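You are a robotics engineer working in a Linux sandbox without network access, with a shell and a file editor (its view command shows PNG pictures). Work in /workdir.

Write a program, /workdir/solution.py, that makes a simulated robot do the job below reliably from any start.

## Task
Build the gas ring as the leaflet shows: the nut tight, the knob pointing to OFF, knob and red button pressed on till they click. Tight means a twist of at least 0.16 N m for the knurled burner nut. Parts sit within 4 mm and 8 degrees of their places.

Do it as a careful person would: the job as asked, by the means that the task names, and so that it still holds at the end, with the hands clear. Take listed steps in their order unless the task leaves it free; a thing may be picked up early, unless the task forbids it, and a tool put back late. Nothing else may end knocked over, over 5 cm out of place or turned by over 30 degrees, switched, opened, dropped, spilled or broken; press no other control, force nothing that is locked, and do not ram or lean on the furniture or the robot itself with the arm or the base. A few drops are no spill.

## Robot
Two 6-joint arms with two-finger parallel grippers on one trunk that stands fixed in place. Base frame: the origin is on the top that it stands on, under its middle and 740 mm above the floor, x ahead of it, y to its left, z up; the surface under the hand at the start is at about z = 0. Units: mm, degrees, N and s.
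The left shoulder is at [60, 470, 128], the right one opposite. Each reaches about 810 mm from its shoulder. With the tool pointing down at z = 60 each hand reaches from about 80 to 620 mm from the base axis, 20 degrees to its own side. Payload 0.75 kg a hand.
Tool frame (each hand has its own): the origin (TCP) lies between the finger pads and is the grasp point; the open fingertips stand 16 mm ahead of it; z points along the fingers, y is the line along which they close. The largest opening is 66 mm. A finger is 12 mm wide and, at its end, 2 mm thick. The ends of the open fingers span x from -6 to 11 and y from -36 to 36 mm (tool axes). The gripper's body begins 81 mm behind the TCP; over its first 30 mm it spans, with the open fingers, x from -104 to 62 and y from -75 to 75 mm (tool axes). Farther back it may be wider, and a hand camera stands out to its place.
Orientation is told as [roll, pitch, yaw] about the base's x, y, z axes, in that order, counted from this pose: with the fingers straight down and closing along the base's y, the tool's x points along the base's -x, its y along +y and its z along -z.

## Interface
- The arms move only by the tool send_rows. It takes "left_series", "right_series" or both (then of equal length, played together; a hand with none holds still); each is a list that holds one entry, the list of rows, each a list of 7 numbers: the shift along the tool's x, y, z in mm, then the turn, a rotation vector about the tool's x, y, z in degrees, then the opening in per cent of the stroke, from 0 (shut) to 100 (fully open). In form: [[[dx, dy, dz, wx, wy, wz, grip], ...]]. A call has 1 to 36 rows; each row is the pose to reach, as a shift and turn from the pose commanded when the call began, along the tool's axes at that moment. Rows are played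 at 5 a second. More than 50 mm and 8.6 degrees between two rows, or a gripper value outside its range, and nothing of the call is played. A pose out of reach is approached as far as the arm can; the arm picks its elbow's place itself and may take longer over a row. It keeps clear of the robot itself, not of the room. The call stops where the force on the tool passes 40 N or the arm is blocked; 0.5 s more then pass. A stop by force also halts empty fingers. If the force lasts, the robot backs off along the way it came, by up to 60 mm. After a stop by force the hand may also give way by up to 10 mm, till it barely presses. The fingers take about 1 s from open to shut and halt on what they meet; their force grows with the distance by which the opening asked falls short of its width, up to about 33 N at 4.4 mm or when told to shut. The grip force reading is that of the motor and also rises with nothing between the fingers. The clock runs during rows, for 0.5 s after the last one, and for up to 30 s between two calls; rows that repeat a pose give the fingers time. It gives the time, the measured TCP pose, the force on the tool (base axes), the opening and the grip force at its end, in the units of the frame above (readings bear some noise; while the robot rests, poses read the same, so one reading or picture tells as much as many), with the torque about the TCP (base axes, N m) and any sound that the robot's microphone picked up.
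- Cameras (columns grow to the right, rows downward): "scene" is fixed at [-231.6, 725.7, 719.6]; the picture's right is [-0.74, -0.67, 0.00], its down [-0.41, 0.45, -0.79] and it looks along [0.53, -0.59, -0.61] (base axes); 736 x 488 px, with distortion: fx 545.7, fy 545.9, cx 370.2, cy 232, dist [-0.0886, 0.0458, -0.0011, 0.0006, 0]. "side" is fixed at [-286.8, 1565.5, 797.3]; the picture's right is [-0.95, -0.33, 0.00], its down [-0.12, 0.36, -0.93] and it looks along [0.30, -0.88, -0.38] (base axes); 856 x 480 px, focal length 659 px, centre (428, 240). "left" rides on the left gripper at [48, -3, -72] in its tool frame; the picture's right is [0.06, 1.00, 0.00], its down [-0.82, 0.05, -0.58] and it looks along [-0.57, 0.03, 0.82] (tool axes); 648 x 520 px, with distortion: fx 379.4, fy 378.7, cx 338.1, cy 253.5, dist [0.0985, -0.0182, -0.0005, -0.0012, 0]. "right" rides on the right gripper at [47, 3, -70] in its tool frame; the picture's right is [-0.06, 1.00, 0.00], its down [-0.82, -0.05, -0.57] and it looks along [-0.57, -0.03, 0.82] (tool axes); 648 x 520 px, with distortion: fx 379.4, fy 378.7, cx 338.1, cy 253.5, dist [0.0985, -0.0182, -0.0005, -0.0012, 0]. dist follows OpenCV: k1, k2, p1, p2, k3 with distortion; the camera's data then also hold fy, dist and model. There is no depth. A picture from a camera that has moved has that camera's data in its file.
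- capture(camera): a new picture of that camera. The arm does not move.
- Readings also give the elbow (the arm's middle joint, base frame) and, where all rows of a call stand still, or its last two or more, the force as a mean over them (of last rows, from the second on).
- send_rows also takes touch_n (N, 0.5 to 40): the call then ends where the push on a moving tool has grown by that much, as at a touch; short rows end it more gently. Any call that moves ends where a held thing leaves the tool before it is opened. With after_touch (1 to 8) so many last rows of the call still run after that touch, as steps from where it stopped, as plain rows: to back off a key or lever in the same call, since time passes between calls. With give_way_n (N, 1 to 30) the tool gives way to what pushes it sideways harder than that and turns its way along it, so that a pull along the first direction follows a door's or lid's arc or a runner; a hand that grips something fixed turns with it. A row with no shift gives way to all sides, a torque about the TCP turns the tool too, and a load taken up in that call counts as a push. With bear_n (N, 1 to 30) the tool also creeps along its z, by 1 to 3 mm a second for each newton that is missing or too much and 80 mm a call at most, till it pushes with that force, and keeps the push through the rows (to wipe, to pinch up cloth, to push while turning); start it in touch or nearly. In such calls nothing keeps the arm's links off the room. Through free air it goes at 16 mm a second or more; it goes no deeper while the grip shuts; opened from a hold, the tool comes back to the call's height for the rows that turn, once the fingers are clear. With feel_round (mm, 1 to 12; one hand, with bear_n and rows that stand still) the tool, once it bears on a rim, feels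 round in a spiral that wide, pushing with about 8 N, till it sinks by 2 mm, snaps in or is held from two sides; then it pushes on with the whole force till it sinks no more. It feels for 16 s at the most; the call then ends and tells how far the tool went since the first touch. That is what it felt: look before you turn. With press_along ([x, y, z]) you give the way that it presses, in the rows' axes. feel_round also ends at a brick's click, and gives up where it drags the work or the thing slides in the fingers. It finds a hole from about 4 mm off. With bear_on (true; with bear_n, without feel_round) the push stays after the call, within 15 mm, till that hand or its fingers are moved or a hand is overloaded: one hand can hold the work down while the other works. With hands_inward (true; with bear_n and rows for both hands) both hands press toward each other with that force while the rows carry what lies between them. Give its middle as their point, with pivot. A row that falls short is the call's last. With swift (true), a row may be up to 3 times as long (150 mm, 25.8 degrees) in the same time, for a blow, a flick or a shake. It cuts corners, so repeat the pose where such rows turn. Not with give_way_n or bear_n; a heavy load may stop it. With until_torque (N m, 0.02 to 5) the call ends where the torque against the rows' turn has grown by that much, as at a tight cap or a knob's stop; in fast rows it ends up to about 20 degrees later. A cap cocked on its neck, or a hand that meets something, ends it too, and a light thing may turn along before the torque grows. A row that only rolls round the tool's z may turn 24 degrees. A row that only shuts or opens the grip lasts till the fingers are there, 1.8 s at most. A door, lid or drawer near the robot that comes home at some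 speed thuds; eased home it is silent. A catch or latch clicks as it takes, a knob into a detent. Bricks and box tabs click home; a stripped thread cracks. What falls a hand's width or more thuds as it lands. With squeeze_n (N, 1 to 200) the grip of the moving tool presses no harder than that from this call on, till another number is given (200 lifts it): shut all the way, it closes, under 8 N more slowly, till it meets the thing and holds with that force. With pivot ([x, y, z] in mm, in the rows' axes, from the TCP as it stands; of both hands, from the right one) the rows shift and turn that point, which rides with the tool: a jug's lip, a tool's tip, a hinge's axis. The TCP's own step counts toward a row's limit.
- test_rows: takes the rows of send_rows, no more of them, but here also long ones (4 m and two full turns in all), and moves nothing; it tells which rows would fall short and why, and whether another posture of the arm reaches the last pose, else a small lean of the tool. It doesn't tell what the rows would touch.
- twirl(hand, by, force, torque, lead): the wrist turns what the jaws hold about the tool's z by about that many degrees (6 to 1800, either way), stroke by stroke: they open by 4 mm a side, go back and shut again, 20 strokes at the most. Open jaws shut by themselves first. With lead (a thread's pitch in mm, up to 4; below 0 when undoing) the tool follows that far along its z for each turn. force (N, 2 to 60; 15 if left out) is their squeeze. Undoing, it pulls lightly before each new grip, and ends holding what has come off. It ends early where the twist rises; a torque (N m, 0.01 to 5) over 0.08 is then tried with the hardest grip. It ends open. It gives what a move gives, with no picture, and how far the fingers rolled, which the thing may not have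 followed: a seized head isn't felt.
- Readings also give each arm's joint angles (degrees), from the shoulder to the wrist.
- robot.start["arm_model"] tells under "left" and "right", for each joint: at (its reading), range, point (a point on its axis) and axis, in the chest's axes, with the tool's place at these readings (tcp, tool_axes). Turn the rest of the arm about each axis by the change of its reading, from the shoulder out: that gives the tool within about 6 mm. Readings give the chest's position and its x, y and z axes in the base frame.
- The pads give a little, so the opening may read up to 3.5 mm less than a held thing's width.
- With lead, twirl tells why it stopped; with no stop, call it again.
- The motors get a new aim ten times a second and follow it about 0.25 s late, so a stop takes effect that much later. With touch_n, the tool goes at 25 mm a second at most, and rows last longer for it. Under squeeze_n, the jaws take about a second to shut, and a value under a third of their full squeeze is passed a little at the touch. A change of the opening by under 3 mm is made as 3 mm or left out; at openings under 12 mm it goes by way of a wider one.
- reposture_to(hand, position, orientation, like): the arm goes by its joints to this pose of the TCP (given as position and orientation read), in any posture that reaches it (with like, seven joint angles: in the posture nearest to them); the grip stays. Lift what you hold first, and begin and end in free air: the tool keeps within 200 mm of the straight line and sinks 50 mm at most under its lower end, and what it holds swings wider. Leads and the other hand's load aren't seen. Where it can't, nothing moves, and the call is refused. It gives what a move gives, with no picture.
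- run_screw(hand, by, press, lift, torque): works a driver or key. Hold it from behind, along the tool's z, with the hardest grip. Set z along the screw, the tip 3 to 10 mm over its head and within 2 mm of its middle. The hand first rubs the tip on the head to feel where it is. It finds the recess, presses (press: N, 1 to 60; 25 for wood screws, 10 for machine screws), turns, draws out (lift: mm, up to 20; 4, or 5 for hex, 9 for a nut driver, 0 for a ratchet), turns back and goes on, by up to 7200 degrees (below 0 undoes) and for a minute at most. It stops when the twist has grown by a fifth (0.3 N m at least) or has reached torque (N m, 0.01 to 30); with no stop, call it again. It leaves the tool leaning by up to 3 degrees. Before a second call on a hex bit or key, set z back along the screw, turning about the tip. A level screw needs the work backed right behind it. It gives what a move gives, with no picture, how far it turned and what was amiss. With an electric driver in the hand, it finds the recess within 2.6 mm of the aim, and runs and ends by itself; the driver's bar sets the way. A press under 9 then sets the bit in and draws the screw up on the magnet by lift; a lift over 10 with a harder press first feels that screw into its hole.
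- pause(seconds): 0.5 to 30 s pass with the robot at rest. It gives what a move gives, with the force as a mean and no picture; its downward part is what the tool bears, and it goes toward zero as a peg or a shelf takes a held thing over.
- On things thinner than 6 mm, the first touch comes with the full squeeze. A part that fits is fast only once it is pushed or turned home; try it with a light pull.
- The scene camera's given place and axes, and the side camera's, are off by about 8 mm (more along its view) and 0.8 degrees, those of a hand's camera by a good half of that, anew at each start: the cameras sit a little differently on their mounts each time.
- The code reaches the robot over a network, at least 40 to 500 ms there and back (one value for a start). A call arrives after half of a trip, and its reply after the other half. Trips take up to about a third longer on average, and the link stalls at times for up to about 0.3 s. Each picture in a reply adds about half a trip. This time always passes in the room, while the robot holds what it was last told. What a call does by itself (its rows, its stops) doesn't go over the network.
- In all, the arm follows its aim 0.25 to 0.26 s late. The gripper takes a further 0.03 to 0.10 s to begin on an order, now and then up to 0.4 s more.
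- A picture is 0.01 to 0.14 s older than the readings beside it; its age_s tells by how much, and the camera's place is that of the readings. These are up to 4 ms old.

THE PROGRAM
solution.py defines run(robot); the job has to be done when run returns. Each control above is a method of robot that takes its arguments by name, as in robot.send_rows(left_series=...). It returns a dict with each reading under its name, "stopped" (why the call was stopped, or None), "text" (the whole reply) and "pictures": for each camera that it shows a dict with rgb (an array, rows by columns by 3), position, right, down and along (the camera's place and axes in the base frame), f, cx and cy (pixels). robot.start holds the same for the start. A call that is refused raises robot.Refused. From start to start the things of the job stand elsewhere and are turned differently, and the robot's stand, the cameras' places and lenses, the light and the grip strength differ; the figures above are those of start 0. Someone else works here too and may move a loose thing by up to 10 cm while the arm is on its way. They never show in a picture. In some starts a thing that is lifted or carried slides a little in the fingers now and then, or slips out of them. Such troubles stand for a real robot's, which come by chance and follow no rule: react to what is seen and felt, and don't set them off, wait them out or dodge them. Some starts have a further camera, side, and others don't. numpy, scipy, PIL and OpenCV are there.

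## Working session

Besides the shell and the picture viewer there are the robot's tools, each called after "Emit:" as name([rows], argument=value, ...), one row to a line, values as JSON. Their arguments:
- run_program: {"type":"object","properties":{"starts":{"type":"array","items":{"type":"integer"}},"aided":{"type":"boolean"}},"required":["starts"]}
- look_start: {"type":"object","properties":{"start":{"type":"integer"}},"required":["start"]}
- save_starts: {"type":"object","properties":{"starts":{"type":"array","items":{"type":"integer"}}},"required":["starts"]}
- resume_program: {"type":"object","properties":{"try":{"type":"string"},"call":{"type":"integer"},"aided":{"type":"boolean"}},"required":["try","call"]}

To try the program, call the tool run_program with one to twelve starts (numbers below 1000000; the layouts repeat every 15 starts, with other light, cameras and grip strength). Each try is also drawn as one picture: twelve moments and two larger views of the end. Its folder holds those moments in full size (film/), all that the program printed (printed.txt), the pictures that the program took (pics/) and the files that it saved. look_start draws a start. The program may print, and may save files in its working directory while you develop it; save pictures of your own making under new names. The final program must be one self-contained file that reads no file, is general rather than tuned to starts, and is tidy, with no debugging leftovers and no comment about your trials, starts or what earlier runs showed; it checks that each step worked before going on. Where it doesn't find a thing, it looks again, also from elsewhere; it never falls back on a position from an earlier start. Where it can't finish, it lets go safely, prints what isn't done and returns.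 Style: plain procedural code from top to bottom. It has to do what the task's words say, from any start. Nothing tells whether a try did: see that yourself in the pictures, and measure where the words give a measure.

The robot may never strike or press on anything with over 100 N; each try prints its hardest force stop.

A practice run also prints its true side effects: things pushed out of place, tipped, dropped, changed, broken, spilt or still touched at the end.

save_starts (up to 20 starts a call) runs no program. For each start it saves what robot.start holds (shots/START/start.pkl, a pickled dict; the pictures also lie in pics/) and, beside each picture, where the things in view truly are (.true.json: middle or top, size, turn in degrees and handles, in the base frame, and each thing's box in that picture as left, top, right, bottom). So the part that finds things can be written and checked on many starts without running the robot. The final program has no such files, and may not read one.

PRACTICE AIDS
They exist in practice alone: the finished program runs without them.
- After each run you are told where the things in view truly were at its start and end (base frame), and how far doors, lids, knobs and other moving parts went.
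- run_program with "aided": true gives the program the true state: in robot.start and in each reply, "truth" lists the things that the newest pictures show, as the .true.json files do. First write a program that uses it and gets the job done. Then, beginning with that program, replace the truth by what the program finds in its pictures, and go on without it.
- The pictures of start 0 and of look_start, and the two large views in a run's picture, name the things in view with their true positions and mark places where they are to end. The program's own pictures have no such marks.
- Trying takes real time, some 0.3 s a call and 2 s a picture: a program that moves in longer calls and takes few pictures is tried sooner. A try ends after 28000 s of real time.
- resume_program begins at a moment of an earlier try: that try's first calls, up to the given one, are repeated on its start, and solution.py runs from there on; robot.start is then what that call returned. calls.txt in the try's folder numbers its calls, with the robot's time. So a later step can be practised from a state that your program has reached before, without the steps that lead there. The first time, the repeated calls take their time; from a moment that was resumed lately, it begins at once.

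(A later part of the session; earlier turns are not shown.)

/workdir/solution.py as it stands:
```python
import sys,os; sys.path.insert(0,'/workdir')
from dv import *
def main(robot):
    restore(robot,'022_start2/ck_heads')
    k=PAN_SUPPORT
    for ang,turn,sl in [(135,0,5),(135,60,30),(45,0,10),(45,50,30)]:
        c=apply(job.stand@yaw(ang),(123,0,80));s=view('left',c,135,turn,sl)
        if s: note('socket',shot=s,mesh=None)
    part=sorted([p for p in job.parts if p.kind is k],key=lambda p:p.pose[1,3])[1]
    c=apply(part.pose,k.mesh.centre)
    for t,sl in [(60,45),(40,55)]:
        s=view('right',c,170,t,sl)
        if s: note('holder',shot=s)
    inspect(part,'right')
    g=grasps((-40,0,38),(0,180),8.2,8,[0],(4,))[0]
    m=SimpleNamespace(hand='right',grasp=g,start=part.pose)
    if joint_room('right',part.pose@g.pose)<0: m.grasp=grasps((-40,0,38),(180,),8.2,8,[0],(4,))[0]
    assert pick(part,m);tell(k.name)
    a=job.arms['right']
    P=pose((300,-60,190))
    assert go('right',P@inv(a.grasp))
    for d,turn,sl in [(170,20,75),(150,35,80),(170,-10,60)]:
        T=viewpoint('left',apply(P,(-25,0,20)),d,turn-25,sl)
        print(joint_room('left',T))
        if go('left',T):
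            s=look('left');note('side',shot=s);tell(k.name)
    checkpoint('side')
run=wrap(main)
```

View /workdir/v/a.png

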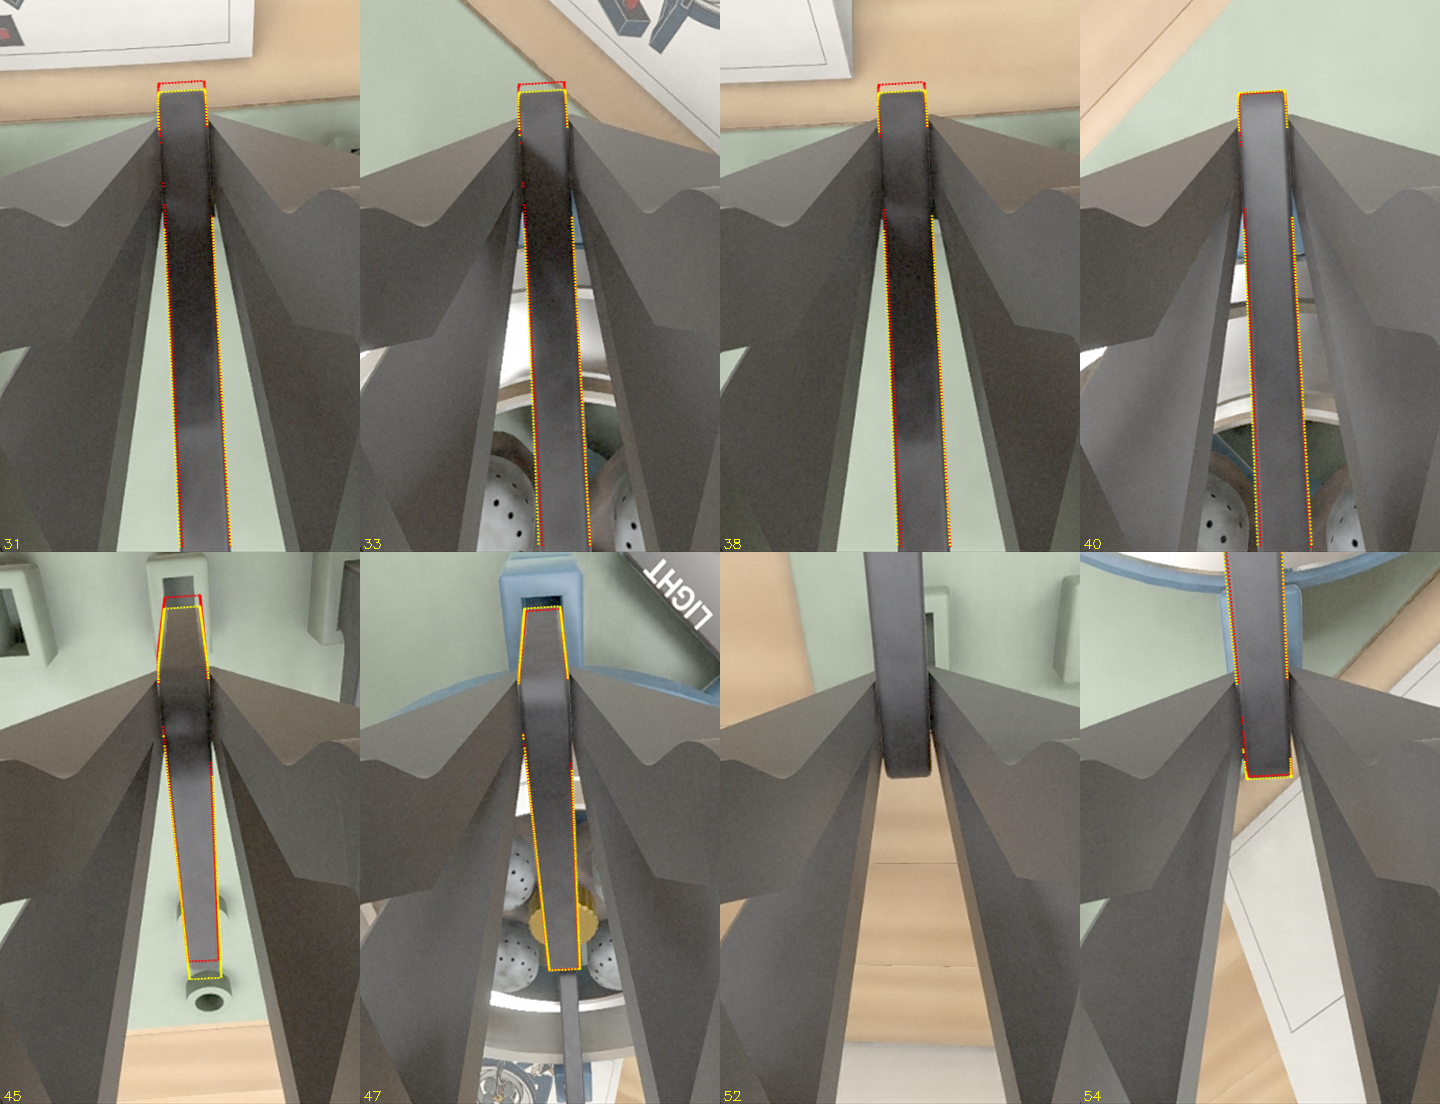

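```bash
cd /workdir; for r in 016 019 020 021; do echo "== $r"; cat runs/${r}_start2/solution.py | tail -n +3; done; cut -c1-200 runs/019_start2/printed.txt | tail -45; grep -h "grip " runs/016_start2/printed.txt
```

```text
== 016
def main(robot):
    restore(robot,'015_start2/ck_cal')
    simple(DRIP_RING,DRIP_RING.seats[0]);checkpoint('ring')
    simple(BURNER_CROSS,BURNER_CROSS.seats[0]);checkpoint('cross')
    part,m,h,G=hover(BURNER_NUT,BURNER_NUT.seats[0]);where(h,G,'over');job.G=G;checkpoint('nut')
run=wrap(main)
== 019
def main(robot):
    restore(robot,'018_start2/ck_snug');h='left';a=job.arms[h]
    take_readings(robot.pause(seconds=0.5));a.command=a.command+[0,0,0,0,0,12]
    def spin(to,pace=20,**o):
        c=a.command;n=int(abs(to-c[5])/pace)+1
        return send(h,[np.r_[c[:5],c[5]+(to-c[5])*(k+1)/n] for k in range(n)],**o)
    grip(h,0,squeeze_n=200)
    for k in range(14):
        r=spin(a.command[5]+1);note('more',a.command[5]-a.joints[5],a.joints[5],r['left_torque'],r['left_grasp_force'])
        if r['left_torque'][2]>0.3: break
    s=look(h);tell('nut');tell('cross');grip(h,40);move(h,rise(60)@tool(h),10,free=False);grip(h,66)
    nut=job.parts[2];verify(nut,h,BURNER_NUT.seats[0]);verify(job.parts[1],h,BURNER_CROSS.seats[0]);checkpoint('tight')
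    for s in BURNER_HEAD.seats: simple(BURNER_HEAD,s)
    checkpoint('heads')
    for s in PAN_SUPPORT.seats: simple(PAN_SUPPORT,s)
    checkpoint('supports')
    part,m,h,G=hover(GAS_KNOB,GAS_KNOB.seats[0]);where(h,G,'over');job.G=G;checkpoint('knob')
run=wrap(main)
== 020
def main(robot):
    restore(robot,'018_start2/ck_snug');h='left';a=job.arms[h]
    take_readings(robot.pause(seconds=0.5));a.command=a.command+[0,0,0,0,0,12]
    def spin(to,pace=20,**o):
        c=a.command;n=int(abs(to-c[5])/pace)+1
        return send(h,[np.r_[c[:5],c[5]+(to-c[5])*(k+1)/n] for k in range(n)],**o)
    for tq,pace in ((0.2,3),(0.25,6),(0.3,3),(0.4,6)):
        grip(h,40,squeeze_n=200);spin(-20);settle(h,job.parts[2].pose@BURNER_NUT.grasps[36*3].pose@yaw(-20-joints_for(h,job.parts[2].pose@BURNER_NUT.grasps[36*3].pose)[5]));grip(h,0)
        r=spin(30,pace,until_torque=tq);note('hard',tq,a.joints[5],r['left_torque'],r['left_grasp_force'],a.width,r['stopped']);look(h);tell('nut');tell('stand')
    for tq in (0.25,0.4):
        r=take_readings(robot.twirl(hand=h,by=90,force=15,torque=tq,lead=1.0));note('twirl',r['stopped'],r['clock']);look(h);tell('nut');tell('stand')
run=wrap(main)
== 021
def main(robot):
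    restore(robot,'019_start2/ck_tight')
    for s in BURNER_HEAD.seats: simple(BURNER_HEAD,s)
    checkpoint('heads')
    for s in PAN_SUPPORT.seats: simple(PAN_SUPPORT,s)
    checkpoint('supports')
    part,m,h,G=hover(GAS_KNOB,GAS_KNOB.seats[0]);where(h,G,'over');job.G=G;checkpoint('knob')
run=wrap(main)
[3] more 1.83 135.60 [-0.05, 0.0, 0.24] 26.60
[4] more 1.62 136.81 [-0.05, -0.08, 0.19] 26.20
[5] more 1.66 137.77 [-0.17, -0.04, 0.16] 26.40
[6] more 1.22 139.21 [-0.09, -0.09, 0.15] 27.00
[7] more 1.46 139.98 [-0.12, -0.01, 0.2] 26.70
[8] more 1.16 141.28 [-0.13, -0.08, 0.12] 26.80
[9] more 1.17 142.27 [0.14, 0.1, 0.09] 25.80
[10] more 1.20 143.24 [-0.12, -0.03, 0.15] 25.80
[11] more 0.74 144.70 [0.16, 0.02, 0.05] 25.70
[12] more 1.07 145.37 [-0.15, -0.02, 0.04] 25.40
[13] more 0.97 146.46 [-0.05, 0.0, 0.02] 25.40
[14] more 1.20 147.23 [-0.01, 0.03, 0.13] 24.90
[15] more 1.15 148.29 [0.04, -0.06, 0.17] 25.20
[16] more 1.55 148.89 [-0.17, -0.02, 0.21] 24.70
   truth [([329.0, 20.0, 72.0], 137.0, 0)]
   truth [([329.0, 20.0, 54.0], -2.0, 0)]
[21]#1 verify [-1.05  0.98 -2.13 -0.22 -1.49  0.6 ] 0.81 0.79
   truth [([329.0, 20.0, 72.0], 137.0, 0)]
[22]#2 verify [-0.29  0.67  0.74  0.26 -0.43 -2.54] 0.90 0.49
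   truth [([329.0, 20.0, 54.0], -2.0, 0)]
checkpoint tight call 22
Traceback (most recent call last):
  File "/workdir/harness.py", line 38, in run
    try: fn(Proxy(robot))
         ~~^^^^^^^^^^^^^^
  File "solution.py", line 15, in main
    for s in BURNER_HEAD.seats: simple(BURNER_HEAD,s)
                                ~~~~~~^^^^^^^^^^^^^^^
  File "/workdir/dv.py", line 26, in simple
    part,m,h,G=hover(k,seat);where(h,G,'over')
               ~~~~~^^^^^^^^
  File "/workdir/dv.py", line 15, in hover
    inspect(part,m.hand);m=best_move(part,goals,k.steepest);h=m.hand;note('plan',h,m.cost,m.grasp.tilt)
    ~~~~~~~^^^^^^^^^^^^^
  File "/workdir/dv.py", line 5, in inspect
    shots=[s for s in (view(hand,c,d,35,30),view(hand,c,d,-35,30)) if s]
                       ~~~~^^^^^^^^^^^^^^^^
  File "/workdir/core.py", line 749, in view
    if joint_room(hand, T) > 0 and clearance(T, job.arms[hand].opening, obstacles()) > 15 and travel(hand, T):
                                                                                              ~~~~~~^^^^^^^^^
  File "/workdir/core.py", line 722, in travel
    raise Unfinished(f"the {other} hand cannot make room")
core.Unfinished: the left hand cannot make room
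cpu 2 calls 71 shots 3
[18] grip 2.40 [ 0.36 -0.27  1.36  0.02  0.31 -0.01]
[67] grip 51.80 [ 0.62 -1.   -0.64 -0.   -0.01  0.08]
[107] grip 28.10 [-0.63  0.48 -1.   -0.21  0.2  -0.29]
```

```bash
cd /workdir; for r in 018; do echo "== $r"; cat runs/${r}_start2/solution.py | tail -n +3; done; cut -c1-220 runs/018_start2/printed.txt | tail -42;  cut -c1-260 runs/020_start2/printed.txt; grep -E "over|down|felt|seat|in hand|send_rows" runs/016_start2/printed.txt | cut -c1-200
```

```text
== 018
def main(robot):
    restore(robot,'016_start2/ck_nut');h='left';G=job.G;a=job.arms[h];part=a.load;part.held=False;a.load=None
    take_readings(robot.pause(seconds=0.5));a.command=a.joints;a.opening=44
    move(h,rise(30)@tool(h),10)
    part.pose=job.stand@rise(59)
    def at(roll,back=0):
        T=part.pose@BURNER_NUT.grasps[36*3+1].pose@rise(-back);return T@yaw(roll-joints_for(h,T)[5])
    def spin(to,pace=20,**o):
        c=a.command;n=int(abs(to-c[5])/pace)+1
        return send(h,[np.r_[c[:5],c[5]+(to-c[5])*(k+1)/n] for k in range(n)],**o)
    print(BURNER_NUT.grasps[36*3+1])
    for k in range(9):
        spin(-150)
        s=look(h);f=fit_part(BURNER_NUT,[s],part.pose,[1.5,1.5,2,.3,.3,.1],but=part);part.pose=f.pose;note('nut',(inv(job.stand)@f.pose)[:3,3],f.agreement,shot=s,mesh=NUT,M=inv(camera_of(s))@f.pose);tell('nut');tell('cross')
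        settle(h,at(-150),0.7);grip(h,0,squeeze_n=12)
        for to in (-50,50,150):
            r=spin(to,until_torque=0.1);note('spun',a.joints[5],r['left_torque'],r['left_wrist_force'],a.width,r['clock'],step_between(at(a.joints[5]),tool(h))[:3])
            if not r['done']: break
        if not r['done']: break
        grip(h,40)
    checkpoint('snug')
    for k in range(6):
        r=spin(a.command[5]+2);note('more',a.command[5]-a.joints[5],a.joints[5],r['left_torque'])
    s=look(h);tell('nut');tell('cross')
run=wrap(main)
namespace(pose=array([[-1.,  0.,  0., -0.],
       [ 0.,  1.,  0.,  0.],
       [-0.,  0., -1., 21.],
       [ 0.,  0.,  0.,  1.]]), width=28.4, opening=42.4, tilt=0, cost=2)
[4]#0 nut [-0.07  0.37 58.56] 0.74
   truth [([329.0, 20.0, 75.0], -72.0, 0)]
   truth [([329.0, 20.0, 54.0], -2.0, 0)]
[12] spun -49.98 [0.15, -0.07, 0.02] [2.6, -4.0, -0.7] 27.80 537.00 [ 1.   -0.22 -0.04]
[13] spun 49.80 [-0.23, -0.22, 0.04] [-1.8, 1.3, 0.2] 27.80 538.60 [-0.83 -1.1  -0.31]
[14] spun 150.03 [-0.07, -0.06, 0.04] [-0.8, 0.8, 2.2] 27.80 540.50 [-1.48  0.43 -0.78]
[17]#1 nut [-0.62  1.57 56.9 ] 0.78
   truth [([329.0, 20.0, 74.0], -13.0, 0)]
   truth [([329.0, 20.0, 54.0], -2.0, 0)]
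[21] spun -49.85 [0.13, 0.01, 0.02] [6.7, -10.4, 0.5] 27.80 552.80 [ 1.23 -0.93 -0.45]
[22] spun 49.94 [0.08, 0.12, 0.03] [7.0, -9.8, 0.1] 27.80 554.60 [ 0.03 -0.81 -0.19]
[23] spun 149.97 [-0.03, -0.01, 0.01] [7.0, -10.0, 0.1] 27.80 556.50 [ 0.13 -0.8  -0.32]
[26]#2 nut [-0.53  1.68 55.85] 0.77
   truth [([329.0, 20.0, 73.0], 48.0, 0)]
   truth [([329.0, 20.0, 54.0], -2.0, 0)]
[30] spun -49.87 [0.04, -0.1, 0.07] [3.7, -4.1, 0.8] 27.80 569.20 [ 2.43 -1.39 -1.32]
[31] spun 50.04 [-0.11, 0.03, 0.07] [1.1, -1.1, -0.6] 27.80 570.80 [-0.39 -2.17 -1.21]
   [32 send_rows] stopped in row 6 (left hand): the torque grew by the amount asked; the commanded pose is now the measured one
[32] spun 124.44 [0.07, 0.08, -0.06] [3.9, -5.2, 2.4] 28.30 572.70 [-0.16 -0.97 -1.81]
checkpoint snug call 32
[33] more 1.48 124.95 [-0.08, -0.07, 0.19]
[34] more 1.56 126.87 [-0.01, -0.09, 0.18]
[35] more 1.08 129.36 [-0.05, -0.07, 0.13]
[36] more 1.52 130.92 [-0.17, 0.0, 0.17]
[37] more 1.43 133.00 [-0.07, -0.09, 0.13]
[38] more 1.24 135.20 [-0.08, -0.1, 0.11]
   truth [([329.0, 20.0, 72.0], 137.0, 0)]
   truth [([329.0, 20.0, 54.0], -2.0, 0)]
cpu 1 calls 39 shots 4
   [9 send_rows] stopped in row 10 (left hand): the torque grew by the amount asked; the commanded pose is now the measured one
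[9] hard 0.20 4.77 [-0.03, 0.0, -0.22] 28.30 27.40 stopped in row 10 (left hand): the torque grew by the amount asked; the commanded pose is now the measured one
   truth [([329.0, 20.0, 72.0], 133.0, 0)]
   truth [([301.0, 20.0, 48.0], -90.0, 0)]
   [14 send_rows] stopped in row 3 (left hand): the torque grew by the amount asked; the commanded pose is now the measured one
[14] hard 0.25 -17.19 [0.01, 0.01, -0.19] 27.80 27.40 stopped in row 3 (left hand): the torque grew by the amount asked; the commanded pose is now the measured one
   truth [([329.0, 20.0, 72.0], 127.0, 0)]
   truth [([301.0, 20.0, 48.0], -90.0, 0)]
   [22 send_rows] stopped in row 3 (left hand): the torque grew by the amount asked; the commanded pose is now the measured one
[22] hard 0.30 -14.37 [-0.05, 0.01, -0.07] 27.70 27.40 stopped in row 3 (left hand): the torque grew by the amount asked; the commanded pose is now the measured one
   truth [([329.0, 20.0, 72.0], 125.0, 0)]
   truth [([301.0, 20.0, 48.0], -90.0, 0)]
[30] hard 0.40 28.98 [-0.09, -0.07, 0.14] 27.60 27.60 None
   truth [([329.0, 20.0, 72.0], 125.0, 0)]
   truth [([301.0, 20.0, 48.0], -90.0, 0)]
   [32 twirl] fingers rolled: 38.0 | strokes: 1 | stopped: the grip shut on nothing
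[32] twirl the grip shut on nothing 639.90
   truth [([329.0, 20.0, 72.0], 125.0, 0)]
   truth [([301.0, 20.0, 48.0], -90.0, 0)]
   [34 twirl] fingers rolled: 0.0 | strokes: 0 | stopped: the jaws are shut, and hold nothing
[34] twirl the jaws are shut, and hold nothing 642.20
   truth [([329.0, 20.0, 72.0], 125.0, 0)]
   truth [([301.0, 20.0, 48.0], -90.0, 0)]
cpu 1 calls 35 shots 6
[21]#3 in hand [ 1.61  0.22  0.97 -0.2   0.23 -0.47] [[  0.67 162.  ]]
[37]#4 in hand [-0.1  -0.08 -0.26 -0.29  0.24 -0.03] [[  0.68 161.  ]]
[37]#4 seat [ 0.15  0.42  0.67  0.02  0.15 -0.42] [[  0.72 167.  ]]
[41]#5 in hand [-0.08 -0.02 -0.09 -0.27  0.13 -0.06] [[  0.71 164.  ]]
[41]#5 seat [-0.14  0.41  0.74  0.12 -0.04 -0.21] [[  0.69 147.  ]]
[42] over [-0.9  -0.04 26.04  0.08  0.04 -0.61] F [-3.5  5.3 -3.6] w 2.40
[43] down [ 1.12  1.38  3.9  -0.02 -0.05 -0.32] F [-0.3  5.9 12.3] w 2.90
   [44 send_rows] the left tool went since the first touch: [0.2, 4.9, -3.1]
[44] felt [ 0.61  5.29  1.89 -1.26 -0.19 -1.06] F [-3.3  2.   9. ] w 2.40
[70]#10 in hand [ 0.86 -0.07  0.02 -0.11 -0.96 -0.13] [[  0.66 554.  ]]
[74]#11 in hand [ 0.37  0.02 -0.6  -0.02  0.48 -0.  ] [[  0.62 543.  ]]
[74]#11 seat [-0.11 -0.96  2.05  0.5  -0.19  0.14] [[  0.81 191.  ]]
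[78]#12 in hand [-0.3   0.    0.43  0.03 -0.51 -0.02] [[  0.62 548.  ]]
[78]#12 seat [ 0.13 -0.72  0.21 -0.   -0.17  0.21] [[  0.69 131.  ]]
[82] over [-0.15  0.46 42.49  0.01  0.06 -0.02] F [-0.6 -2.3 -5.6] w 51.80
[83] down [ 1.69  2.18 21.82  1.54 -1.12  0.04] F [-2.2 -5.6 22.3] w 51.80
   [84 send_rows] the right tool went since the first touch: [-2.0, -2.0, -14.7] | stopped in row 2 (right hand): it sank and bears again, or is held from two sides; the commanded pose is now the meas
[84] felt [-0.29  0.79  7.15  3.54 -1.59  1.31] F [-1.9 -2.7  2.3] w 51.80
[110]#17 in hand [-0.82  0.09  2.    0.85  0.52 -0.06] [[  0.84 224.  ]]
[114]#18 in hand [ 0.2   0.15 -0.62 -0.6  -0.31 -0.06] [[  0.8 221. ]]
[114]#18 seat [-0.61 -0.45  2.33  0.31 -0.18  0.18] [[  0.81 180.  ]]
[118]#19 in hand [ 0.1  -0.07 -0.22  0.12  0.22  0.02] [[  0.83 221.  ]]
[118]#19 seat [-0.47 -0.48  2.05  0.33 -0.09  0.29] [[  0.8 189. ]]
[122] over [ 0.67 -0.23 19.02 -0.05 -0.15 -0.02] F [ 4.9 -7.1 -0.5] w 28.10
```

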